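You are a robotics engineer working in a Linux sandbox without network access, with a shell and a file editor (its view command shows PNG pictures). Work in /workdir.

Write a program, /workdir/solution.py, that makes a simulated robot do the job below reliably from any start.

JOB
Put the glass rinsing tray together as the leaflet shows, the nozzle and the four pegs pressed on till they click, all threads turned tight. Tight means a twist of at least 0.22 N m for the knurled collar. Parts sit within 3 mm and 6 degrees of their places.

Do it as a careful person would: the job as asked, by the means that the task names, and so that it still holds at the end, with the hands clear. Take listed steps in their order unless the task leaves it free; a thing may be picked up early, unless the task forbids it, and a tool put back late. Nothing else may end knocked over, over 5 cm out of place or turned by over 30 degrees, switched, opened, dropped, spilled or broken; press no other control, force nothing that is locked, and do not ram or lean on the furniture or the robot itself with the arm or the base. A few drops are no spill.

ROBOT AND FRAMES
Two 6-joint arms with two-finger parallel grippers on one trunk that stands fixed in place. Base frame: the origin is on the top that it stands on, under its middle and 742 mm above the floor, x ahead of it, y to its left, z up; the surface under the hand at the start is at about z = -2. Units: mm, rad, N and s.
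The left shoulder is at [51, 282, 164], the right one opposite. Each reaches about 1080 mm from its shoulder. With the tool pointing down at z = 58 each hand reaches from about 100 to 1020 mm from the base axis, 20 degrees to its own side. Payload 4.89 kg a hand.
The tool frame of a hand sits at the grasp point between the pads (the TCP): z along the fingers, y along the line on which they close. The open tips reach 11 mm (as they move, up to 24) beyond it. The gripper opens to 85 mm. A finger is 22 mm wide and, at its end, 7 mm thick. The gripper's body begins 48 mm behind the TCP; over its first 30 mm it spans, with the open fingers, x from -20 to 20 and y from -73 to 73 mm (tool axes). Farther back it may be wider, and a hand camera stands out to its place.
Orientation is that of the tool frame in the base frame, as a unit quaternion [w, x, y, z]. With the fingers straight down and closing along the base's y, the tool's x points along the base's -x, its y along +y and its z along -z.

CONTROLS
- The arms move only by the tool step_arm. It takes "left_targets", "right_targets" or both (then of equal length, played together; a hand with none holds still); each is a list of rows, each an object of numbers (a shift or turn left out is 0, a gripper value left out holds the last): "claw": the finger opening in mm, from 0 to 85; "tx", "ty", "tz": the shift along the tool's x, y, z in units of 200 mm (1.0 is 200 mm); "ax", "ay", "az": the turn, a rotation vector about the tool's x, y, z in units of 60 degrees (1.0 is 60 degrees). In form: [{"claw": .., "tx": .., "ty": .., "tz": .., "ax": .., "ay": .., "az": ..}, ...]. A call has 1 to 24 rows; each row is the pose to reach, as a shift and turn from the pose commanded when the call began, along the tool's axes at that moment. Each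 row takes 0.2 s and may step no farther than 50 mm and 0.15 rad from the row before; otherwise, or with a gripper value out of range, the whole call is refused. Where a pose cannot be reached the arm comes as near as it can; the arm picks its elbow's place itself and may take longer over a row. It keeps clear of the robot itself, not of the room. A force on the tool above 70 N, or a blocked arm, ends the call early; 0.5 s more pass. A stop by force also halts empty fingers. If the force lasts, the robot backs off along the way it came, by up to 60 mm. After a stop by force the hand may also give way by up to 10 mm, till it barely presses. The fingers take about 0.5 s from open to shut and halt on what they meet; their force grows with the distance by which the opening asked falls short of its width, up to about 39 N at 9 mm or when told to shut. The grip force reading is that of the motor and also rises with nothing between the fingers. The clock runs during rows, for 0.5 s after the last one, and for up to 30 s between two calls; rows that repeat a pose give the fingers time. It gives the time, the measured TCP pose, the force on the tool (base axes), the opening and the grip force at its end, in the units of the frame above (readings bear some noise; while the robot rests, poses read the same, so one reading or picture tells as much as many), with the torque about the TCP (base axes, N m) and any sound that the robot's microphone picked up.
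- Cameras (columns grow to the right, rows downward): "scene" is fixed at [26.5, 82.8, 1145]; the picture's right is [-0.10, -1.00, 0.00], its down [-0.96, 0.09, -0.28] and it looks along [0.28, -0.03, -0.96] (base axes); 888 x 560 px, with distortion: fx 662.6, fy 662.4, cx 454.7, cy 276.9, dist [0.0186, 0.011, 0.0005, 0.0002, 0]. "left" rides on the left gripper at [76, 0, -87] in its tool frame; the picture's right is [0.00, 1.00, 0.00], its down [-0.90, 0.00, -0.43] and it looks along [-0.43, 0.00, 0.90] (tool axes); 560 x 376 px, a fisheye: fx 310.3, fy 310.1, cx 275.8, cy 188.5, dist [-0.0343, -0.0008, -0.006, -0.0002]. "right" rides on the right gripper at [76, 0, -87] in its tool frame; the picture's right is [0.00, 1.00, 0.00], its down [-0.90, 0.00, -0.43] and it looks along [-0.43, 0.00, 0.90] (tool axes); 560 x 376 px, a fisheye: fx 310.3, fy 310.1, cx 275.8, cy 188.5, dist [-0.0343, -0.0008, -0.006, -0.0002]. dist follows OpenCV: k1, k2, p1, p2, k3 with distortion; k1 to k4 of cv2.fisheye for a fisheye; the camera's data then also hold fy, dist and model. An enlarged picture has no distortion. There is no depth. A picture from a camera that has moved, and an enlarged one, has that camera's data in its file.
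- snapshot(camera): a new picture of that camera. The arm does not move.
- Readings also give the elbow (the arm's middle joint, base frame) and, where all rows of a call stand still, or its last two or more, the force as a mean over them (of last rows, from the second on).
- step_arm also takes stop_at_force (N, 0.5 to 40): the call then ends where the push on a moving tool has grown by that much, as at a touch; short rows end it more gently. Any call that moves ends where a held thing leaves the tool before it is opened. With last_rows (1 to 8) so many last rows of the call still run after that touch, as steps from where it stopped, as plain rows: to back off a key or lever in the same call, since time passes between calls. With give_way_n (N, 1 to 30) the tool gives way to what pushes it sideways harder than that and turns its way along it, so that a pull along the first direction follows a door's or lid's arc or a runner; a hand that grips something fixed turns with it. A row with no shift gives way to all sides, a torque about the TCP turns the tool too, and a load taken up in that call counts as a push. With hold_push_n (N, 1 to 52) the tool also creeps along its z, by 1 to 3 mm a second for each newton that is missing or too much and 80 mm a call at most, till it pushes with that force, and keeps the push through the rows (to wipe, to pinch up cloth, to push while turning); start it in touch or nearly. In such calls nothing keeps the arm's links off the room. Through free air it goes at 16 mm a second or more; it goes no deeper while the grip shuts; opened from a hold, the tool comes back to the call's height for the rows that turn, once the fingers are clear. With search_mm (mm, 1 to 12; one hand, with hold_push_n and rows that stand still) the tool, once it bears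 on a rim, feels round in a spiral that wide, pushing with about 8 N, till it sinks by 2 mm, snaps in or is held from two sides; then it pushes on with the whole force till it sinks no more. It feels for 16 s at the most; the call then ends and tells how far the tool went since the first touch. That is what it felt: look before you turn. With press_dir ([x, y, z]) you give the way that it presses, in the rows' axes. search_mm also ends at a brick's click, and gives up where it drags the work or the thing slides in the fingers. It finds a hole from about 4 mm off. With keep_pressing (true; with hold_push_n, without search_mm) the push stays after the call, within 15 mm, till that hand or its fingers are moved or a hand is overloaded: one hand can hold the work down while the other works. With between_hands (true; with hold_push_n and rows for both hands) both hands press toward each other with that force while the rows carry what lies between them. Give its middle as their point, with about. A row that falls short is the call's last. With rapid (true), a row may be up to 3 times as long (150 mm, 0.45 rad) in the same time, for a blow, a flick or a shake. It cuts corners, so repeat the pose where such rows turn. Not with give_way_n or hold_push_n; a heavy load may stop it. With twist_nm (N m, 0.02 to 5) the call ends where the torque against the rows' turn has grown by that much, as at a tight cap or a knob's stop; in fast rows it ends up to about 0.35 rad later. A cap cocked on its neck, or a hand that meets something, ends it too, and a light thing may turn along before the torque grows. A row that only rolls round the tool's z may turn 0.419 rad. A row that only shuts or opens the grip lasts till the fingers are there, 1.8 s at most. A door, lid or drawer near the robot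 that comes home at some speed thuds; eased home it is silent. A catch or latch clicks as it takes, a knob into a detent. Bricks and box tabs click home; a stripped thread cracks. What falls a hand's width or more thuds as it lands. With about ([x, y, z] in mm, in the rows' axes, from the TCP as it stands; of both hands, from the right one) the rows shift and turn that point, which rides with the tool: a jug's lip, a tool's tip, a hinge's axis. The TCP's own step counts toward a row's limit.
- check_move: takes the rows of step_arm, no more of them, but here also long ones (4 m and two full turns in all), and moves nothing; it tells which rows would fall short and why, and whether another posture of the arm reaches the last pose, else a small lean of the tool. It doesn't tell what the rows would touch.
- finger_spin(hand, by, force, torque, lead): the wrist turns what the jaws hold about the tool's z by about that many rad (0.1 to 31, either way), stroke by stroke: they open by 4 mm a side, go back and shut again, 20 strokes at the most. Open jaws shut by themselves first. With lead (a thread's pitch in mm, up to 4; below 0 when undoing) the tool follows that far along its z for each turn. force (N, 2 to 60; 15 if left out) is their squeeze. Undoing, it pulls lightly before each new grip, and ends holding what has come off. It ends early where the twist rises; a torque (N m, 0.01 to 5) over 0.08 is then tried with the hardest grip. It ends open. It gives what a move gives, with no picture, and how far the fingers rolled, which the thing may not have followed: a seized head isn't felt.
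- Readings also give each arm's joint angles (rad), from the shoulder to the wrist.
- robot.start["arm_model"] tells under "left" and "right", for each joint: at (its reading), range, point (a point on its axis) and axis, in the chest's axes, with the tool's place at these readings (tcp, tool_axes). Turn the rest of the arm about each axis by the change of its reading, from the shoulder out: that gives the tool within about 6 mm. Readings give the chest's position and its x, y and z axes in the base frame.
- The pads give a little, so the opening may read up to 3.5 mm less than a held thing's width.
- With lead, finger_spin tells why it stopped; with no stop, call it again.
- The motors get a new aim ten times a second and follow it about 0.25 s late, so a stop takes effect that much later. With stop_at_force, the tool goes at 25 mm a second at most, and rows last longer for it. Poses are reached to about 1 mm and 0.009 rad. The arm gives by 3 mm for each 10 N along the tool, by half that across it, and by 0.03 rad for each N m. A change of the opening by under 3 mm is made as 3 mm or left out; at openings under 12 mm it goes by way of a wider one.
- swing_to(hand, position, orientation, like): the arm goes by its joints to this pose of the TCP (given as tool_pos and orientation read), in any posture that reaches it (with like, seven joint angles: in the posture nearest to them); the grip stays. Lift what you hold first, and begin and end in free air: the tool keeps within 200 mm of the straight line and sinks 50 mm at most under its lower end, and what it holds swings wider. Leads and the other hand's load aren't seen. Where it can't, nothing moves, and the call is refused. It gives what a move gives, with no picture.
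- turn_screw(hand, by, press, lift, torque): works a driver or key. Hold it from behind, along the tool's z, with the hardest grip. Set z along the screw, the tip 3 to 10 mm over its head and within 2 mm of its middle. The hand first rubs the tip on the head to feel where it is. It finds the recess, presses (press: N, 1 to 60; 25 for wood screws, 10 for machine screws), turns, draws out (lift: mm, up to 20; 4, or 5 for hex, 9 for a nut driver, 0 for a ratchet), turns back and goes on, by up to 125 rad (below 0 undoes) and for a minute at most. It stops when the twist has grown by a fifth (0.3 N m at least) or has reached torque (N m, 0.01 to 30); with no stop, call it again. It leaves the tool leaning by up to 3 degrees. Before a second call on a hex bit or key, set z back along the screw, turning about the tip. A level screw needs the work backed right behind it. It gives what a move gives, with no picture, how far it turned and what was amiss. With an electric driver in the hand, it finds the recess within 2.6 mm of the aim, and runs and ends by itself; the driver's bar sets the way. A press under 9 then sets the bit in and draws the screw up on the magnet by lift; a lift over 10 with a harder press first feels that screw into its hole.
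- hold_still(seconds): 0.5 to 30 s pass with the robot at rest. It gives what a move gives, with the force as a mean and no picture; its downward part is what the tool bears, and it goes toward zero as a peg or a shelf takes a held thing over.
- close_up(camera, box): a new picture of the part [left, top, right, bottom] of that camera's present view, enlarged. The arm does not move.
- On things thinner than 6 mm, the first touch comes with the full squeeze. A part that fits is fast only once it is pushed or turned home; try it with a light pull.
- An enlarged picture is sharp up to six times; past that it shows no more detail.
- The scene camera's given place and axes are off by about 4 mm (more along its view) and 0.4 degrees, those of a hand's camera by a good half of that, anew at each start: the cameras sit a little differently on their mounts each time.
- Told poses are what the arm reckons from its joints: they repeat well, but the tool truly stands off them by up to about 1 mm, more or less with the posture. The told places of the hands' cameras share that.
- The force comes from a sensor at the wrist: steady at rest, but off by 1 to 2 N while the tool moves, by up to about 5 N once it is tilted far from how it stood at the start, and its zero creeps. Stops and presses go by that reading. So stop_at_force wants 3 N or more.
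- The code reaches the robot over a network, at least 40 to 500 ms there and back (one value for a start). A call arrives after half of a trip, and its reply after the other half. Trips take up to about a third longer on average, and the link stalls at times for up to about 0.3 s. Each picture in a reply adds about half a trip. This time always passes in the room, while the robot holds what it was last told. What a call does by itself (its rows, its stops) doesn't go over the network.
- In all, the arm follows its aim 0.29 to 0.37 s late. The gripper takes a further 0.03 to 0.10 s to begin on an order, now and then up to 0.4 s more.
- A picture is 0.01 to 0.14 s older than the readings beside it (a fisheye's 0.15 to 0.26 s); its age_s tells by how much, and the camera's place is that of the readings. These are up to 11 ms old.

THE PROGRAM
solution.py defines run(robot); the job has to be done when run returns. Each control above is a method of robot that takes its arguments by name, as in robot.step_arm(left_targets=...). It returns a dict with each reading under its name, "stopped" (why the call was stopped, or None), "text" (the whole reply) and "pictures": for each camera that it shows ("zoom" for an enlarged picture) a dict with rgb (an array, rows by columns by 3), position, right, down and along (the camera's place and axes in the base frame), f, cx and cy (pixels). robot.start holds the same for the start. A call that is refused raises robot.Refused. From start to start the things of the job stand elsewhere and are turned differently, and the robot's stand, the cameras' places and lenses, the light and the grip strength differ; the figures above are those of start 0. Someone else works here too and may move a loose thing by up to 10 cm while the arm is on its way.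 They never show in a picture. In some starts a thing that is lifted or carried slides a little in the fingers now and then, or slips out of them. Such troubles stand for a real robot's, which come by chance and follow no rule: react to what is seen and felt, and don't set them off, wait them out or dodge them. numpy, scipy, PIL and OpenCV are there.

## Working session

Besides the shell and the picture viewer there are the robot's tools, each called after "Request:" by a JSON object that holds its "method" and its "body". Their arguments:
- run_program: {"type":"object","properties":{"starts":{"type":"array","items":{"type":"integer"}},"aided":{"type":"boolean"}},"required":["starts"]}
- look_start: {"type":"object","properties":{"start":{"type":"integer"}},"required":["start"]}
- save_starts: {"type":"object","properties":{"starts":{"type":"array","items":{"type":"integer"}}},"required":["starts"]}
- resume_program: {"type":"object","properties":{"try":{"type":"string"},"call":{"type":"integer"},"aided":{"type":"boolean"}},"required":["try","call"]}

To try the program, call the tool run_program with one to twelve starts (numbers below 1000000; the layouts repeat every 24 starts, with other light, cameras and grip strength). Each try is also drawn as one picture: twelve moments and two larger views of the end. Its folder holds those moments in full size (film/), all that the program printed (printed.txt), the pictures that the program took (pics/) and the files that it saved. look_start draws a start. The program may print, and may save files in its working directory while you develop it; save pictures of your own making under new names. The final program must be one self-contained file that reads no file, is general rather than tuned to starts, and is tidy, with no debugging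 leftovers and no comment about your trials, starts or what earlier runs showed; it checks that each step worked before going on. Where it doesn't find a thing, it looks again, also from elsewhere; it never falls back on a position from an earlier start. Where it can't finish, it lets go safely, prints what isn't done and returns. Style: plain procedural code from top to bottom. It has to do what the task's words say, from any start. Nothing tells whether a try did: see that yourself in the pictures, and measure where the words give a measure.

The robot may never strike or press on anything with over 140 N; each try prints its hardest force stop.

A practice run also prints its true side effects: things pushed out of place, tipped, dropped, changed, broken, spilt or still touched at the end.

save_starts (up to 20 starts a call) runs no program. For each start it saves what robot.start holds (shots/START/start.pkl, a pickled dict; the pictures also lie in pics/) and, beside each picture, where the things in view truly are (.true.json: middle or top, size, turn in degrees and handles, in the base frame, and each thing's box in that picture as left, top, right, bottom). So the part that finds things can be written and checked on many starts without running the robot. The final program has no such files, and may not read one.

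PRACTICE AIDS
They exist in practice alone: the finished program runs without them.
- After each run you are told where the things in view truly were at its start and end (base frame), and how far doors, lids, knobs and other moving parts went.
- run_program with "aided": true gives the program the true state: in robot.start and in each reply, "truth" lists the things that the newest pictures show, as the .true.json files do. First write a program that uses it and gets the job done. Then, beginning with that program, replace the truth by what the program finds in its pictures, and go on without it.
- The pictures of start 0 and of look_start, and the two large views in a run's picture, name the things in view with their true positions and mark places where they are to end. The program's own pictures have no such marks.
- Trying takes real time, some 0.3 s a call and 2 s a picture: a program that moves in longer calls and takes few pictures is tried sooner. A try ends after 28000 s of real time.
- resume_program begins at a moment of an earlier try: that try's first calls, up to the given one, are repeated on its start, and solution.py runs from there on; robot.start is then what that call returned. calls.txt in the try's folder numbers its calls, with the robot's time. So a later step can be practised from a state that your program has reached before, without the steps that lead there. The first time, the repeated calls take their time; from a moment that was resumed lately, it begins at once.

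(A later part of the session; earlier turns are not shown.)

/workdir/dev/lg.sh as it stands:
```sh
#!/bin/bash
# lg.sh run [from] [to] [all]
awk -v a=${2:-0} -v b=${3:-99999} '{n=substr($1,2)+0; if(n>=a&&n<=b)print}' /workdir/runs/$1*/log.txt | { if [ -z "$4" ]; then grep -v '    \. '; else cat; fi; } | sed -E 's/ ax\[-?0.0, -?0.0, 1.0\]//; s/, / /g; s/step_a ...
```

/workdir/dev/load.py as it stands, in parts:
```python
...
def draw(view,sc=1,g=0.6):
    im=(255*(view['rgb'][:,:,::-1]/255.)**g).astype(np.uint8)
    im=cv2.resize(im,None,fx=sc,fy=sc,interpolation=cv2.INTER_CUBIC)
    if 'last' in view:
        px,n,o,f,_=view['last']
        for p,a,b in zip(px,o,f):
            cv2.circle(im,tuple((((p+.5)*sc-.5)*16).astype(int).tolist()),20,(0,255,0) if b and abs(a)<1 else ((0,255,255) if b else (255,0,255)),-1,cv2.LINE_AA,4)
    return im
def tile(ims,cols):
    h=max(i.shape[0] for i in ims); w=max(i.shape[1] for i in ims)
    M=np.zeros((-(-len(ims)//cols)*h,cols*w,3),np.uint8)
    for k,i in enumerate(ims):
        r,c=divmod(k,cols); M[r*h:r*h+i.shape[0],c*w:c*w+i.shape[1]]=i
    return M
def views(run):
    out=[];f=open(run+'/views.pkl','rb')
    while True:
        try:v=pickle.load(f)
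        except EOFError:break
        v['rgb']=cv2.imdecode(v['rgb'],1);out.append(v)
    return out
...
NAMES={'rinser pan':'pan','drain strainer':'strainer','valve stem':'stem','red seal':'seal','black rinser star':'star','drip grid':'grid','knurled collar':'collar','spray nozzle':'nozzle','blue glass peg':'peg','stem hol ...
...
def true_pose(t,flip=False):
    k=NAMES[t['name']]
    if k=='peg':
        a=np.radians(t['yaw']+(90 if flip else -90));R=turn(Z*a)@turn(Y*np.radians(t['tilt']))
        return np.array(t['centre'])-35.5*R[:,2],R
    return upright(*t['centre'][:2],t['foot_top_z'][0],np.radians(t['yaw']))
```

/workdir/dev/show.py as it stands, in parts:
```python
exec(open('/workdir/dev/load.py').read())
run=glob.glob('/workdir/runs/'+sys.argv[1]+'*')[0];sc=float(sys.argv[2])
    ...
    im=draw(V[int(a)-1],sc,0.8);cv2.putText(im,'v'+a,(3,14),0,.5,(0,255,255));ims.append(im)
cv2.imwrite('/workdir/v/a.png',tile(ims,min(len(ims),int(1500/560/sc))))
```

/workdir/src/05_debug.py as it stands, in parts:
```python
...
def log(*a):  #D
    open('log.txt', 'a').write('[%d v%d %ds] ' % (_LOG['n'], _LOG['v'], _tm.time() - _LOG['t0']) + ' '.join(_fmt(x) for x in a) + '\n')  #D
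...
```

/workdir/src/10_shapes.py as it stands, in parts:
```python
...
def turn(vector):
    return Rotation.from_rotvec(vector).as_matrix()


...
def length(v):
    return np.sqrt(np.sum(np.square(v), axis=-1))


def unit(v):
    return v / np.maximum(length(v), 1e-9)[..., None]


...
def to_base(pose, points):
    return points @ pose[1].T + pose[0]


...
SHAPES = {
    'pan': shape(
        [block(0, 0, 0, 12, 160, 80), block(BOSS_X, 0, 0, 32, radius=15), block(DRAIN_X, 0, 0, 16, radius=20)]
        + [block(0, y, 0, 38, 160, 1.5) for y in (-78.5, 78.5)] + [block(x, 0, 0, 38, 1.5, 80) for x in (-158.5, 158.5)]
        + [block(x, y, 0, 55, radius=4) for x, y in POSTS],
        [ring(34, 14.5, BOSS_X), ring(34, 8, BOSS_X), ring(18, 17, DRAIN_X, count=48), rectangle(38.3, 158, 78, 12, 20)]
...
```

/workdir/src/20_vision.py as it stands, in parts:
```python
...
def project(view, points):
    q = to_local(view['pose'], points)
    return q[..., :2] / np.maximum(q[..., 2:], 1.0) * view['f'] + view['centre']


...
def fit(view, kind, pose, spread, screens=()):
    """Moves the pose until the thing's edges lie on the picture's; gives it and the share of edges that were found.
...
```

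```bash
cd /workdir; cat > dev/g.sh <<'E'
#!/bin/bash
# g.sh runprefix pattern : grep logs
for d in /workdir/runs/$1*/; do grep -E "$2" $d/log.txt | sed -E 's/ ax\[-?0.0, -?0.0, 1.0\]//; s/, / /g; s/step_arm //; s/ +/ /g; s/ [0-9]+s\]/]/' | { if [ -n "$P" ]; then sed -E 's/ \[[^]]*\]( ax\[[^]]*\])? yaw-?[0-9.]+//'; else cat; fi; } | cut -c1-${W:-200} | sed "s/^/$(basename $d | sed 's/.*start//') /"; done
E
chmod +x dev/g.sh; P=1 dev/g.sh 016 'BUILT|lowered|felt|pushed|pressed|TROUBLE|heard'
```

```text
2 [137 v41] lowered stem [95.76 -0.19 12.56]
2 [145 v43] BUILT stem ERR [-0.0 -0.4 0.0] tilt 0 yaw -85.0
2 [168 v48] lowered strainer [-14.27 -0.24 15.4]
2 [170 v48] felt strainer [-16.05 0.4 12.69]
2 [178 v50] BUILT strainer ERR [-0.4 -0.7 0.2] tilt 0 yaw 45.0
2 [206 v57] lowered seal [95.51 0.79 52.08]
2 [215 v58] pressed seal 18 [0.76 0.39 -0.86]
2 [223 v60] BUILT seal ERR [1.1 0.2 -0.2] tilt 0 yaw 169.0
2 [246 v65] lowered collar [95.65 0.12 29.2]
2 [299 v68] BUILT collar ERR [-0.1 -0.1 -0.2] tilt 0 yaw 101.0
2 [332 v75] lowered star [96.18 -0.43 59.06]
2 [340 v77] BUILT star ERR [-0.2 0.4 0.1] tilt 0 yaw -146.0
2 [363 v82] lowered nozzle [96.36 0.46 80.54]
2 [364 v82] pushed nozzle 18 [97.05 0.66 78.84]
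2 [365 v82] ! None | heard: snap
2 [365 v82] pushed nozzle 30 [97.89 1.19 69.54]
2 [374 v84] BUILT nozzle ERR [-0.1 1.5 -0.2] tilt 3 yaw 79.0
2 [397 v89] lowered grid [-107.69 0.51 12.17]
2 [405 v91] BUILT grid ERR [-0.8 -0.5 0.6] tilt 0 yaw -85.0
2 [431 v96] lowered grid [-15.41 0.46 11.73]
2 [439 v98] BUILT grid ERR [-0.4 -0.6 0.2] tilt 0 yaw -85.0
2 [464 v103] lowered peg [-107.79 -48.16 48.72]
2 [465 v103] pushed peg 18 [-107.63 -48.05 45.96]
2 [466 v103] ! None | heard: snap
2 [466 v103] pushed peg 30 [-108.14 -47.98 40.76]
2 [475 v105] BUILT peg ERR [2.5 -0.0 -0.4] tilt 4 yaw -100.0
2 [497 v110] lowered peg [-108.78 47.34 50.21]
2 [498 v110] pushed peg 18 [-108.65 47.44 43.79]
2 [499 v110] ! None | heard: snap
2 [499 v110] pushed peg 30 [-109.23 46.82 39.5]
2 [508 v112] BUILT peg ERR [-0.0 -0.5 -0.2] tilt 0 yaw -137.0
2 [540 v119] lowered peg [-14.93 -48.02 51.88]
2 [542 v119] felt peg [-15.01 -48.19 47.66]
2 [543 v119] pushed peg 18 [-15.19 -48.25 47.29]
2 [544 v119] ! None | heard: snap
2 [544 v119] pushed peg 30 [-14.91 -47.98 42.28]
2 [553 v121] BUILT peg ERR [0.3 -0.0 0.0] tilt 1 yaw -70.0
2 [578 v126] lowered peg [-14.54 48.43 48.73]
2 [579 v126] pushed peg 18 [-14.54 48.43 43.73]
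2 [580 v126] ! None | heard: snap
2 [580 v126] pushed peg 30 [-14.53 48.76 39.99]
2 [589 v128] BUILT peg ERR [0.4 0.1 -0.3] tilt 0 yaw -130.0
5 [127 v39] TROUBLE stem the stem is no longer where it was
5 [152 v44] lowered stem [96.29 -0.04 29.87]
5 [154 v44] felt stem [95.44 -0.51 11.08]
5 [162 v46] BUILT stem ERR [-0.4 -0.2 0.7] tilt 0 yaw -30.0
5 [185 v51] lowered strainer [-14.82 -0.63 12.05]
5 [193 v53] BUILT strainer ERR [0.6 1.3 0.0] tilt 0 yaw -45.0
5 [220 v60] lowered seal [96.27 0.4 53.06]
5 [229 v61] pressed seal 18 [1.03 -1.1 3.59]
5 [230 v61] pressed seal 30 [0.93 -0.9 -0.31]
5 [238 v63] BUILT seal ERR [0.8 -1.5 -0.4] tilt 0 yaw 165.0
5 [262 v68] lowered collar [96.23 0.23 28.77]
5 [321 v71] BUILT collar ERR [0.1 0.2 0.4] tilt 0 yaw -45.0
5 [343 v76] lowered star [95.56 0.64 58.11]
5 [351 v78] BUILT star ERR [0.8 -0.7 0.8] tilt 0 yaw 46.0
5 [374 v83] lowered nozzle [96.18 0.58 80.01]
5 [375 v83] pushed nozzle 18 [96.79 0.11 77.51]
5 [376 v83] ! None | heard: snap
5 [376 v83] pushed nozzle 30 [97.37 0.22 68.01]
5 [385 v85] BUILT nozzle ERR [-0.4 -0.7 -0.4] tilt 2 yaw 115.0
5 [409 v90] lowered grid [-108.28 -0.71 11.18]
5 [417 v92] BUILT grid ERR [1.1 0.9 1.1] tilt 0 yaw 164.0
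5 [441 v97] lowered grid [-15.64 0.36 11.97]
5 [449 v99] BUILT grid ERR [0.3 -0.3 0.0] tilt 0 yaw -16.0
5 [473 v104] lowered peg [-108.22 -47.08 51.41]
5 [474 v104] ! stopped in row 5 (right hand): it sank and bears again or is held from two sides; the commanded pose is now the measured one | the right tool went since the first touch: [-0.2 1.4 -5.8] ;
5 [475 v104] felt peg [-109.85 -47.23 40.07]
5 [484 v106] BUILT peg ERR [0.0 -1.0 0.5] tilt 3 yaw -150.0
5 [508 v111] lowered peg [-107.79 47.9 52.38]
5 [510 v111] felt peg [-109.3 47.58 44.23]
5 [511 v111] pushed peg 18 [-109.56 47.44 43.72]
5 [512 v111] ! None | heard: snap
5 [512 v111] pushed peg 30 [-110.59 46.97 36.5]
5 [521 v113] BUILT peg ERR [0.6 0.4 0.7] tilt 0 yaw -77.0
5 [544 v118] lowered peg [-14.51 -47.05 51.84]
5 [546 v118] felt peg [-14.55 -46.93 45.21]
5 [547 v118] pushed peg 18 [-13.88 -46.2 43.88]
5 [548 v118] ! None | heard: snap
5 [548 v118] pushed peg 30 [-13.09 -45.02 38.44]
5 [557 v120] BUILT peg ERR [-0.6 0.0 0.6] tilt 2 yaw 134.0
5 [603 v128] lowered peg [-15.08 47.69 48.91]
5 [604 v128] pushed peg 18 [-15.06 48.7 45.52]
5 [605 v128] pushed peg 30 [-14.54 49.84 43.88]
5 [606 v128] pushed peg 42 [-14.31 51.56 36.88]
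5 [616 v129] pressed peg 18 [0.65 1.12 2.08]
5 [617 v129] pressed peg 30 [1.05 2.32 1.68]
5 [618 v129] pressed peg 42 [1.25 3.02 1.28]
5 [619 v129] pressed peg 52 [1.25 2.82 1.08]
5 [627 v131] BUILT peg ERR [2.0 -3.2 -1.7] tilt 5 yaw 151.0
9 [138 v41] lowered stem [95.35 -0.03 31.15]
9 [140 v41] felt stem [96.05 0.3 11.97]
9 [148 v43] BUILT stem ERR [-0.2 0.1 -0.6] tilt 0 yaw -48.0
9 [171 v48] lowered strainer [-15.4 0.49 11.82]
9 [179 v50] BUILT strainer ERR [0.1 0.3 0.4] tilt 0 yaw -118.0
9 [215 v59] lowered seal [95.82 -0.08 49.48]
9 [224 v60] pressed seal 18 [0.38 0.54 10.06]
9 [225 v60] pressed seal 30 [0.48 0.54 -0.14]
9 [233 v62] BUILT seal ERR [-0.0 0.9 -0.8] tilt 0 yaw 10.0
9 [256 v67] lowered collar [95.97 -0.01 30.21]
9 [327 v70] BUILT collar ERR [-0.0 0.3 -0.2] tilt 0 yaw -55.0
9 [351 v75] lowered star [95.69 0.11 59.09]
9 [359 v77] BUILT star ERR [0.5 0.8 -0.5] tilt 0 yaw -108.0
9 [382 v82] lowered nozzle [95.75 -0.45 81.13]
9 [383 v82] pushed nozzle 18 [94.9 -0.98 78.83]
9 [384 v82] ! None | heard: snap
9 [384 v82] pushed nozzle 30 [93.7 -1.69 69.93]
9 [393 v84] BUILT nozzle ERR [-0.5 -1.4 -0.7] tilt 6 yaw 19.0
9 [418 v89] lowered grid [-108.4 -0.0 12.3]
9 [426 v91] BUILT grid ERR [-0.0 0.9 0.9] tilt 0 yaw -168.0
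9 [449 v96] lowered grid [-14.97 0.9 11.99]
9 [457 v98] BUILT grid ERR [0.6 0.7 1.0] tilt 0 yaw 12.0
9 [481 v103] lowered peg [-108.53 -48.16 49.09]
9 [482 v103] pushed peg 18 [-108.75 -48.53 45.3]
9 [483 v103] pushed peg 30 [-108.84 -48.99 44.75]
9 [484 v103] ! None | heard: snap
9 [484 v103] pushed peg 42 [-109.17 -50.51 36.88]
9 [493 v105] BUILT peg ERR [0.7 -1.9 -1.6] tilt 5 yaw 174.0
9 [516 v110] lowered peg [-107.77 47.7 49.44]
9 [517 v110] pushed peg 18 [-107.86 47.96 45.64]
9 [518 v110] ! None | heard: snap
9 [518 v110] pushed peg 30 [-107.91 47.69 39.79]
9 [527 v112] BUILT peg ERR [-0.1 -0.2 -0.9] tilt 0 yaw -138.0
9 [551 v117] lowered peg [-15.7 -48.59 52.24]
9 [553 v117] felt peg [-15.5 -48.84 46.09]
9 [554 v117] pushed peg 18 [-15.47 -48.84 45.69]
9 [555 v117] pushed peg 30 [-15.67 -48.98 45.5]
9 [556 v117] pushed peg 42 [-16.48 -50.5 38.36]
9 [566 v118] pressed peg 18 [0.57 1.6 1.22]
9 [567 v118] pressed peg 30 [1.17 1.8 1.12]
9 [568 v118] pressed peg 42 [1.27 1.7 0.92]
9 [569 v118] ! None | heard: snap
9 [569 v118] pressed peg 52 [0.77 1.8 0.32]
9 [577 v120] BUILT peg ERR [-0.5 -1.6 -1.5] tilt 5 yaw 158.0
9 [600 v125] lowered peg [-14.92 47.47 47.51]
9 [601 v125] pushed peg 18 [-14.99 47.08 43.71]
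9 [602 v125] ! None | heard: snap
9 [602 v125] pushed peg 30 [-15.16 46.79 38.48]
9 [611 v127] BUILT peg ERR [-3.2 -0.2 -0.5] tilt 0 yaw -154.0
```

View /workdir/runs/016_start5/film.png

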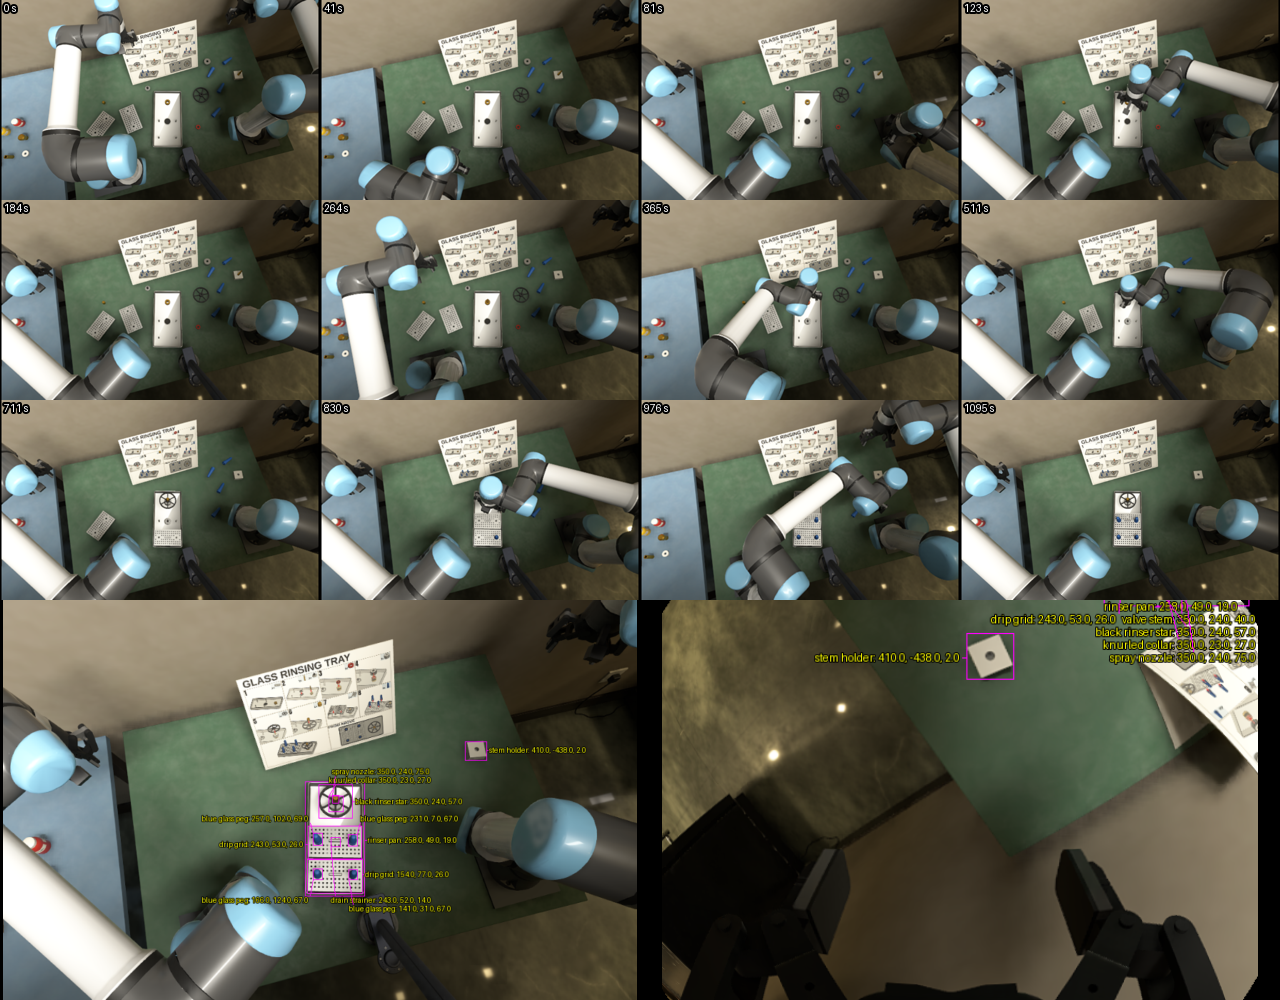

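```bash
cd /workdir && W=130 dev/lg.sh 016_start2 252 292 a | sed -E 's/ v[0-9]+ [0-9]+s//' ; W=130 dev/lg.sh 016_start9 305 320 a| sed -E 's/ v[0-9]+ [0-9]+s//'; grep 'placed nozzle' runs/014*/log.txt | head -1
```

```text
[252] confirm pan [247.9 -11.95 -9.28] yaw-84.8 0.6 moved [0.42 1.04 -0.92] ERR [-0.1 0.1 0.2] tilt 0 yaw -85.0
[253] . right 1 [257.0 -107.8 105.0] F [-0.1 -0.6 0.5] T [0.04 -0.01 0.01] w 57.3 0.1
[254] . right 12 {'stop_at_force': 8} [256.5 -107.3 47.1] F [-0.1 -0.4 0.2] T [0.03 0.01 0.0] w 57.3 0.2
[254] ===== at collar
[255] . right 3 [256.9 -107.6 47.3] F [2.0 -1.8 0.6] T [-0.07 0.01 0.0] w 40.7 43.2
[256] . right 21 {'twist_nm': 0.12} [257.0 -107.8 46.3] F [0.7 0.2 -0.4] T [0.03 0.0 0.01] w 40.7 42.6
[257] . right 3 [256.2 -107.4 46.9] F [0.0 -0.3 -0.2] T [0.02 0.01 0.01] w 55.9 0.0
[258] . right 20 [257.0 -107.2 46.6] F [0.1 -0.3 -0.4] T [0.01 -0.01 -0.02] w 55.9 0.1
[259] . right 3 [257.3 -107.6 46.7] F [0.0 -0.4 -0.1] T [0.0 -0.03 -0.02] w 42.1 44.0
[260] . right 21 {'twist_nm': 0.12} [256.7 -108.2 46.2] F [-1.1 -3.7 -0.1] T [-0.09 -0.25 0.01] w 42.1 44.0
[261] . right 3 [257.0 -107.8 46.6] F [0.3 -0.2 -0.5] T [0.01 0.05 -0.01] w 55.9 0.0
[262] . right 20 [256.8 -107.3 47.3] F [0.5 -0.3 -0.3] T [0.03 0.06 -0.02] w 55.9 0.1
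[263] . right 1 [256.9 -107.4 45.9] F [0.3 0.0 -0.4] T [-0.04 0.05 -0.03] w 55.9 0.0
[264] . right 3 [257.3 -107.6 46.0] F [3.8 -2.0 0.1] T [0.01 0.04 0.0] w 41.6 43.5
[265] . right 21 {'twist_nm': 0.12} [256.6 -108.2 45.4] F [1.2 0.8 -0.3] T [-0.03 0.03 0.01] w 41.6 43.7
[266] . right 3 [255.9 -107.7 46.2] F [0.5 -0.3 -0.5] T [0.01 0.06 -0.01] w 56.4 0.1
[267] . right 20 [257.1 -107.6 46.0] F [0.2 -0.1 -0.4] T [-0.02 0.03 0.0] w 56.4 0.1
[268] . right 3 [257.1 -107.7 46.1] F [0.2 -0.5 0.0] T [-0.03 0.06 0.0] w 41.6 44.2
[269] . right 21 {'twist_nm': 0.12} [256.6 -108.5 45.3] F [-0.1 -3.5 0.1] T [0.01 0.04 0.03] w 41.6 44.5
[270] . right 3 [257.0 -107.3 46.4] F [0.4 -0.4 -0.1] T [0.02 0.07 -0.01] w 56.4 0.1
[271] . right 20 [256.7 -107.5 46.1] F [0.6 0.0 -0.5] T [-0.02 0.08 0.02] w 56.4 0.1
[272] . right 1 [256.7 -107.2 47.6] F [0.6 -0.4 -0.6] T [0.04 0.09 -0.03] w 56.4 0.1
[273] . right 3 [256.8 -107.5 47.7] F [1.0 -2.0 0.1] T [-0.07 0.07 -0.01] w 42.1 44.2
[274] . right 21 {'twist_nm': 0.12} [256.3 -108.1 46.8] F [-1.5 -1.0 1.4] T [-0.07 -0.19 0.04] w 42.1 44.1
[275] . right 3 [256.3 -108.1 46.7] F [0.7 -0.2 -0.1] T [0.01 0.09 -0.02] w 55.9 0.0
[276] . right 20 [256.5 -107.5 46.7] F [0.3 -0.2 -0.1] T [0.04 0.05 0.0] w 55.9 0.0
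[277] . right 1 [256.7 -107.6 46.6] F [0.6 -0.3 0.2] T [0.03 0.06 -0.01] w 55.9 0.0
[278] . right 3 [256.8 -107.8 46.8] F [0.4 -1.1 0.7] T [-0.39 -0.27 -0.03] w 40.7 43.3
[279] . right 21 {'twist_nm': 0.12} [256.5 -108.5 46.0] F [1.3 -3.7 0.3] T [-0.2 0.1 -0.04] w 40.5 43.6
[280] . right 3 [257.6 -107.6 47.1] F [0.7 -0.5 0.1] T [0.05 0.1 -0.03] w 55.9 0.1
[281] . right 20 [256.6 -107.5 46.7] F [0.6 -0.2 0.1] T [-0.01 0.1 0.01] w 55.9 0.1
[282] . right 1 [256.6 -107.5 46.6] F [0.7 -0.5 -0.3] T [0.07 0.1 -0.01] w 55.9 0.1
[283] . right 3 [256.8 -107.7 46.7] F [1.3 -0.5 -0.1] T [-0.37 -0.2 0.03] w 42.1 43.9
[284] . right 21 {'twist_nm': 0.12} [256.2 -108.5 46.0] F [0.8 -3.9 1.5] T [-0.1 0.25 0.03] w 42.1 43.7
[285] . right 3 [256.3 -107.5 46.0] F [0.7 -0.7 0.0] T [0.07 0.1 -0.02] w 55.9 0.0
[286] . right 20 [256.3 -107.5 47.3] F [1.0 -0.3 0.0] T [0.02 0.13 0.0] w 55.9 0.1
[287] . right 3 [256.4 -107.9 47.6] F [2.4 -2.6 0.3] T [0.2 0.32 -0.02] w 41.2 44.0
[288] . right 21 {'twist_nm': 0.12} [256.1 -107.7 46.9] F [1.3 0.2 0.0] T [0.16 0.25 -0.19] w 40.7 43.3
[288] ! stopped in row 21 (right hand): the torque grew by the amount asked; the commanded pose is now the measured one |
[288] ===== snug
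[289] . right 3 {'hold_push_n': 12} [256.2 -107.7 46.8] F [-1.9 -2.8 12.0] T [0.06 0.2 0.31] w 40.5 43.4
[290] . right 3 {'hold_push_n': 12} [256.2 -107.4 46.4] F [-1.9 -2.3 12.1] T [0.0 0.15 0.47] w 40.5 43.9
[291] . right 8 {'hold_push_n': 2 'press_dir': [0.002879530390572432 -0.0030558281695870697 0.9999911850706124]} [256.3 -
[292] . right 3 [256.3 -107.5 46.3] F [0.6 -0.4 0.1] T [0.02 0.07 -0.01] w 55.9 0.0
[305] . left 3 [160.3 0.8 55.6] F [0.5 0.7 0.2] T [-0.09 0.06 0.0] w 56.0 0.0
[306] . left 14 [158.6 2.6 54.6] F [-0.5 0.4 -0.7] T [-0.05 -0.1 0.0] w 56.0 0.1
[307] . left 3 [160.1 1.9 55.6] F [2.9 -0.8 1.2] T [-0.15 0.02 0.0] w 40.3 50.8
[308] . left 14 {'twist_nm': 0.12} [160.4 0.9 55.0] F [4.1 -4.9 -0.4] T [-0.37 -0.35 0.04] w 40.3 50.3
[309] . left 3 [160.4 0.9 55.0] F [-1.0 1.0 -0.3] T [-0.15 -0.15 0.02] w 56.0 0.1
[310] . left 14 [157.3 3.8 55.0] F [-0.7 0.8 -1.0] T [-0.1 -0.12 0.02] w 56.0 0.0
[311] . left 3 [159.4 2.5 56.2] F [5.8 -2.8 1.8] T [-0.08 0.0 0.03] w 40.3 51.4
[312] . left 14 {'twist_nm': 0.12} [159.5 1.4 55.8] F [7.5 -6.3 -0.5] T [-0.43 -0.04 0.08] w 40.3 51.0
[313] . left 3 [159.5 1.4 55.7] F [-0.6 0.8 -0.7] T [-0.12 -0.08 0.0] w 56.0 0.0
[314] . left 14 [157.4 4.4 55.1] F [0.1 0.4 0.2] T [-0.06 0.0 0.02] w 56.0 0.1
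[315] . left 3 [159.1 3.6 55.8] F [5.8 -2.8 0.5] T [-0.15 0.01 -0.01] w 40.3 51.1
[316] . left 14 {'twist_nm': 0.12} [159.2 3.6 55.8] F [-0.6 0.7 1.9] T [-0.08 -0.13 -0.13] w 40.3 51.1
[316] ! stopped in row 2 (left hand): the torque grew by the amount asked; the commanded pose is now the measured one | 
[316] ===== snug
[317] . left 3 {'hold_push_n': 12} [159.2 3.5 55.8] F [-2.7 3.7 14.0] T [0.03 -0.11 0.22] w 40.3 50.9
[318] . left 3 {'hold_push_n': 12} [159.2 3.5 55.8] F [-1.8 2.6 11.4] T [0.05 0.01 0.45] w 40.3 51.3
[319] . left 8 {'hold_push_n': 2 'press_dir': [-0.0011053239174131171 0.005663735718592783 0.9999833500397632]} [159.2 3.
[320] . left 3 [159.2 3.5 55.7] F [0.0 -0.1 -0.3] T [0.02 -0.01 0.0] w 56.0 0.2
[296 v16 289s] placed nozzle [350.09, 22.79, 66.74] ax[0.0, 0.0, 1.0] yaw-60.7 ERR [0.1, 0.8, 2.2] tilt 1 yaw 104.0
```

```bash
cd /workdir && cat > dev/stats.py <<'E'
"""stats.py runprefix : likeness and errors per kind and per phase"""
import glob,sys,re,numpy as np,collections
D=collections.defaultdict(list)
for d in sorted(sum((glob.glob('/workdir/runs/%s*'%a) for a in sys.argv[1:]),[])):
    for l in open(d+'/log.txt'):
        m=re.match(r'\[(\d+) v(\d+) \d+s\] (confirm|held|slid|found|leaning) (\w+) (\[.*?\]) ax(\[.*?\]) yaw\S+ (\S+) .*ERR (\[.*?\])',l)
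        if m:
            z=eval(m[5])[2]
            D[m[3],m[4],m[3]=='confirm' and z>15].append((float(m[7]),np.linalg.norm(eval(m[8])[:2]),abs(eval(m[8])[2]),d.split('start')[1]+'v'+m[2]))
for k,v in sorted(D.items()):
    print(*k[:2],'in'*k[2],len(v),'like med %.2f low'%np.median([a[0] for a in v]),' '.join('%.2f@%s'%(a[0],a[3]) for a in sorted(v)[:3]),'| xy med %.1f'%np.median([a[1] for a in v]),' '.join('%.1f@%s'%(a[1],a[3]) for a in sorted(v,key=lambda a:-a[1])[:3]),'| z',' '.join('%.1f@%s'%(a[2],a[3]) for a in sorted(v,key=lambda a:-a[2])[:1]))
E
python3 dev/stats.py 016
```

```text
confirm collar  8 like med 0.97 low 0.79@5v66 0.83@5v71 0.95@2v68 | xy med 0.5 0.7@9v64 0.6@9v65 0.5@5v66 | z 0.4@5v71
confirm collar in 1 like med 0.92 low 0.92@9v70 | xy med 0.1 0.1@9v70 | z 0.2@9v70
confirm grid  33 like med 0.97 low 0.42@2v118 0.45@2v116 0.53@9v124 | xy med 0.6 1.9@9v124 1.4@5v110 1.2@2v87 | z 1.3@5v117
confirm holder  8 like med 1.00 low 0.43@5v39 0.57@5v42 0.91@9v39 | xy med 0.3 0.9@9v38 0.4@5v41 0.4@9v39 | z 0.8@9v38
confirm nozzle  6 like med 0.83 low 0.79@9v80 0.81@5v80 0.82@5v81 | xy med 0.5 0.9@2v79 0.9@2v80 0.5@5v81 | z 0.3@9v79
confirm nozzle in 3 like med 0.62 low 0.50@9v84 0.62@2v84 0.70@5v85 | xy med 0.6 1.2@9v84 0.6@5v85 0.4@2v84 | z 0.7@9v84
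confirm pan  109 like med 0.92 low 0.45@9v57 0.47@2v72 0.47@2v74 | xy med 0.4 2.6@5v130 2.6@9v126 1.1@9v42 | z 1.1@2v64
confirm peg  26 like med 0.72 low 0.51@9v122 0.55@2v123 0.60@5v123 | xy med 0.7 2.0@2v115 1.7@9v108 1.1@2v107 | z 0.9@9v100
confirm peg in 12 like med 0.65 low 0.34@9v105 0.37@5v106 0.40@2v105 | xy med 0.6 1.7@2v105 1.3@5v113 1.1@5v131 | z 1.7@5v131
confirm seal  6 like med 0.74 low 0.58@2v53 0.66@9v53 0.68@5v56 | xy med 0.5 0.8@5v55 0.8@5v56 0.6@2v52 | z 0.4@5v55
confirm seal in 3 like med 0.69 low 0.67@2v60 0.69@5v63 0.74@9v62 | xy med 0.7 1.3@9v62 0.7@5v63 0.0@2v60 | z 0.8@9v62
confirm star  6 like med 0.84 low 0.61@5v74 0.79@9v73 0.79@9v72 | xy med 0.5 1.0@9v72 0.6@9v73 0.5@5v73 | z 0.8@9v72
confirm star in 3 like med 0.77 low 0.65@5v78 0.77@9v77 0.85@2v77 | xy med 0.6 1.0@9v77 0.6@2v77 0.6@5v78 | z 0.8@5v78
confirm stem  3 like med 0.84 low 0.76@5v46 0.84@9v43 0.86@2v43 | xy med 0.7 0.8@5v46 0.7@2v43 0.2@9v43 | z 0.7@5v46
confirm strainer  9 like med 0.91 low 0.82@9v45 0.84@5v48 0.85@2v45 | xy med 0.4 0.8@5v53 0.6@9v50 0.6@9v46 | z 0.4@9v50
found collar  6 like med 1.00 low 1.00@5v36 1.00@2v36 1.00@9v36 | xy med 2.1 4.9@2v22 3.8@9v22 3.2@5v22 | z 7.5@2v22
found grid  12 like med 1.00 low 0.98@5v22 0.98@5v22 0.99@5v36 | xy med 1.4 5.2@9v22 3.6@9v22 2.6@5v22 | z 5.4@9v22
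found holder  5 like med 1.00 low 0.96@5v36 1.00@2v36 1.00@9v36 | xy med 1.8 5.4@9v22 3.7@2v22 1.8@9v36 | z 9.3@9v22
found nozzle  6 like med 0.89 low 0.88@2v22 0.88@2v36 0.89@5v36 | xy med 1.0 4.9@9v22 3.0@5v22 1.0@2v36 | z 5.3@9v22
found pan  3 like med 0.95 low 0.94@2v22 0.95@9v22 0.96@5v22 | xy med 2.6 4.8@9v22 2.6@5v22 1.8@2v22 | z 4.6@9v22
found peg  24 like med 0.77 low 0.64@9v22 0.66@2v36 0.67@9v36 | xy med 2.0 7.7@9v22 6.0@5v22 5.0@9v22 | z 6.4@2v22
found seal  4 like med 0.95 low 0.95@5v36 0.95@5v22 0.96@2v22 | xy med 3.5 6.3@9v22 4.6@5v22 2.5@2v22 | z 4.2@9v22
found star  6 like med 0.90 low 0.78@9v36 0.81@9v22 0.88@5v36 | xy med 1.9 7.4@9v22 5.2@5v22 3.1@2v22 | z 5.9@9v22
found strainer  6 like med 0.90 low 0.87@5v36 0.87@5v22 0.90@9v36 | xy med 1.1 7.4@9v22 4.0@5v22 1.4@2v22 | z 2.5@9v22
held collar  3 like med 0.89 low 0.81@2v65 0.89@5v68 0.92@9v67 | xy med 0.6 0.7@5v68 0.6@9v67 0.4@2v65 | z 0.8@2v65
held grid  6 like med 0.83 low 0.35@2v96 0.81@5v97 0.83@9v89 | xy med 0.6 1.7@9v89 1.1@9v96 0.6@2v96 | z 3.4@2v96
held nozzle  3 like med 0.71 low 0.68@9v82 0.71@2v82 0.74@5v83 | xy med 0.7 0.8@2v82 0.7@5v83 0.6@9v82 | z 0.6@9v82
held peg  12 like med 0.59 low 0.43@5v111 0.45@5v104 0.48@9v110 | xy med 0.7 1.4@2v119 1.4@9v125 1.3@2v126 | z 2.6@2v119
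held seal  3 like med 0.56 low 0.44@5v60 0.56@2v57 0.61@9v59 | xy med 0.5 0.6@2v57 0.5@5v60 0.1@9v59 | z 0.9@9v59
held star  3 like med 0.80 low 0.74@5v76 0.80@2v75 0.81@9v75 | xy med 0.4 0.6@5v76 0.4@9v75 0.2@2v75 | z 0.8@5v76
held stem  3 like med 0.68 low 0.64@2v41 0.68@9v41 0.68@5v44 | xy med 0.4 0.6@5v44 0.4@9v41 0.2@2v41 | z 0.9@2v41
held strainer  3 like med 0.76 low 0.74@9v48 0.76@2v48 0.81@5v51 | xy med 0.9 0.9@9v48 0.9@2v48 0.2@5v51 | z 0.8@2v48
slid collar  3 like med 0.92 low 0.92@9v67 0.92@2v65 0.93@5v68 | xy med 0.4 0.5@5v68 0.4@2v65 0.2@9v67 | z 1.1@2v65
slid grid  6 like med 0.86 low 0.80@5v97 0.84@9v89 0.85@9v96 | xy med 0.4 1.1@9v89 0.5@9v96 0.4@5v97 | z 1.3@5v90
slid nozzle  3 like med 0.74 low 0.71@2v82 0.74@5v83 0.74@9v82 | xy med 0.6 0.7@2v82 0.6@9v82 0.3@5v83 | z 0.8@9v82
slid peg  12 like med 0.70 low 0.55@5v111 0.58@5v104 0.58@9v110 | xy med 0.4 1.7@9v125 1.3@2v119 0.5@9v117 | z 1.6@2v119
slid seal  3 like med 0.71 low 0.68@5v60 0.71@2v57 0.74@9v59 | xy med 3.0 3.4@2v57 3.0@5v60 1.2@9v59 | z 8.0@9v59
slid star  3 like med 0.82 low 0.78@5v76 0.82@2v75 0.83@9v75 | xy med 0.5 0.6@5v76 0.5@2v75 0.5@9v75 | z 1.7@5v76
slid stem  3 like med 0.73 low 0.71@5v44 0.73@9v41 0.73@2v41 | xy med 2.3 2.5@5v44 2.3@2v41 0.3@9v41 | z 2.5@2v41
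slid strainer  3 like med 0.78 low 0.74@9v48 0.78@2v48 0.81@5v51 | xy med 0.7 0.7@9v48 0.7@2v48 0.1@5v51 | z 0.7@2v48
```

```bash
cd /workdir && cat > dev/ov.py <<'E'
"""ov.py run scale start:view:kind ... : fits the kind from its true pose and draws it"""
exec(open('/workdir/dev/load.py').read())
ims=[];C={}
for a in sys.argv[3:]:
    s,n,k=a.split(':')
    if s not in C: C[s]=views(glob.glob('/workdir/runs/%s_start%s'%(sys.argv[1],s))[0])
    v=C[s][int(n)-1]
    T=[t for t in v['truth'] if NAMES.get(t['name']) in SHAPES]
    t=min((t for t in T if NAMES[t['name']]==k),key=lambda t:length(project(v,np.array(t['centre']))-v['centre']))
    scr=[(true_pose(o),SHAPES[NAMES[o['name']]]['blocks']) for o in T if o is not t]
    p,sh=max((fit(v,k,true_pose(t,f),(1,1,.5,0,0,.01),scr) for f in (0,1)),key=lambda r:r[1]); p,sh=fit(v,k,p,(.2,.2,.1,0,0,.002),scr)
    im=draw(v,float(sys.argv[2]),0.8);cv2.putText(im,'%s %.2f'%(a,sh),(3,14),0,.5,(0,255,255));ims.append(im)
cv2.imwrite('/workdir/v/a.png',tile(ims,min(len(ims),int(1700/560/float(sys.argv[2])))))
E
python3 dev/ov.py 016 1 9:57:pan 2:72:pan 5:130:pan 5:39:holder 2:118:grid 9:122:peg
```

```text
(no output)
```

View /workdir/v/a.png

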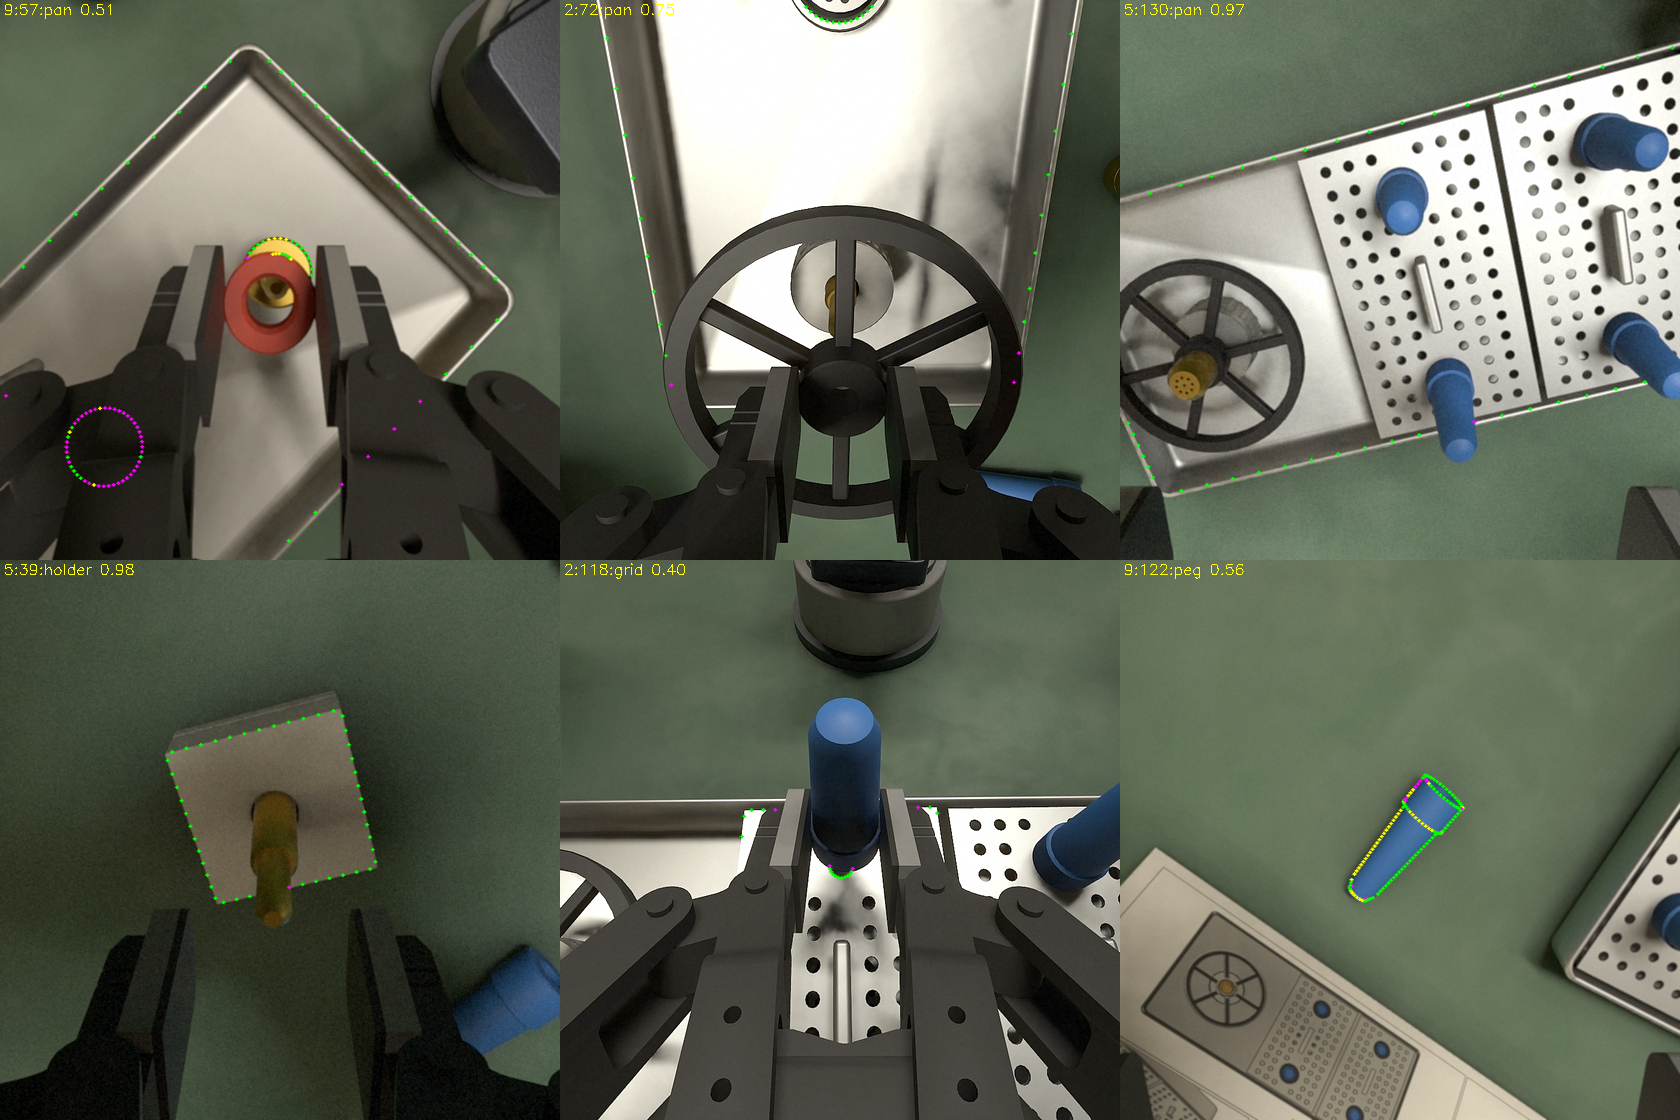

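```bash
cd /workdir && cat > /tmp/a.py <<'E'
exec(open('/workdir/dev/load.py').read())
import re,collections
R=collections.defaultdict(list)
for d in glob.glob('/workdir/runs/016*'):
    V=views(d)
    for l in open(d+'/log.txt'):
        m=re.match(r'\[(\d+) v(\d+) \d+s\] (confirm|slid) peg (\[.*?\]) ax(\[.*?\])',l)
        if not m: continue
        v=V[int(m[2])-1];p=np.array(eval(m[4]));a=np.array(eval(m[5]))
        A=turn(unit(np.cross(Z,a))*np.arccos(min(1,a[2]/length(a))))
        sc=v['f']/length(p-v['pose'][0])
        if sc<3: continue
        pose,sh=fit(v,'peg',(p,A),(.3,.3,.1,.01,.01,.01))
        px,n,o,f,P=v['last']
        for q,nn,oo,ff in zip(P,n,o,f):
            r=length(q[:2]);u=np.r_[q[:2]/r,0]
            dr=(project(v,to_base(pose,q+u))-project(v,to_base(pose,q)))@nn; dz=(project(v,to_base(pose,q+Z))-project(v,to_base(pose,q)))@nn
            if ff:R[round(q[2],1),round(r,2)].append((dr,dz,oo))
for k in sorted(R):
    a=np.array(R[k]);x=np.linalg.solve(a[:,:2].T@a[:,:2]+5*np.eye(2),a[:,:2].T@a[:,2]);print(*k,len(a),x.round(2),np.std(a[:,2]-a[:,:2]@x).round(2))
E
OMP_NUM_THREADS=1 python3 /tmp/a.py
```

```text
0.6 12.0 699 [0.03 0.04] 0.68
2.0 12.0 55 [-0.07 -0.02] 0.33
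3.9 12.0 52 [-0.05 -0.02] 0.32
5.7 12.0 51 [-0.03 -0.02] 0.42
7.6 12.0 50 [-0.05 -0.01] 0.44
9.4 12.0 50 [-0.04 -0.  ] 0.32
11.3 12.0 50 [-0.04 -0.  ] 0.36
13.1 12.0 50 [-0.06  0.01] 0.3
15.0 12.0 50 [-0.04  0.01] 0.29
16.4 12.0 694 [-0.07 -0.07] 0.98
19.0 10.4 68 [-0.07 -0.01] 0.49
21.0 10.28 68 [-0.06 -0.01] 0.63
23.1 10.16 64 [ 0.   -0.01] 0.87
25.1 10.04 70 [0.02 0.02] 0.78
27.2 9.92 70 [-0.02  0.04] 0.56
29.2 9.8 69 [-0.01  0.03] 0.44
31.3 9.69 70 [-0.    0.04] 0.68
33.3 9.57 70 [0.01 0.04] 0.64
35.4 9.45 70 [0.02 0.04] 0.46
37.4 9.33 68 [0.03 0.07] 0.62
39.5 9.21 70 [0.04 0.08] 0.61
41.5 9.09 70 [0.09 0.06] 0.73
43.6 8.97 68 [0.09 0.04] 0.65
45.6 8.85 70 [0.09 0.06] 0.71
47.7 8.73 68 [0.09 0.07] 0.75
49.7 8.61 71 [0.1  0.08] 0.7
51.8 8.5 70 [0.1  0.07] 0.55
53.8 8.38 71 [0.08 0.08] 0.65
55.9 8.26 70 [0.1  0.09] 0.65
57.9 8.14 66 [0.12 0.08] 0.69
60.0 8.02 70 [0.12 0.11] 0.8
62.0 7.9 64 [0.13 0.03] 0.63
65.0 7.3 49 [0.21 0.08] 0.86
66.5 6.6 43 [0.2  0.07] 0.92
68.0 5.9 39 [0.24 0.12] 0.93
69.0 5.5 352 [ 0.12 -0.01] 1.01
```

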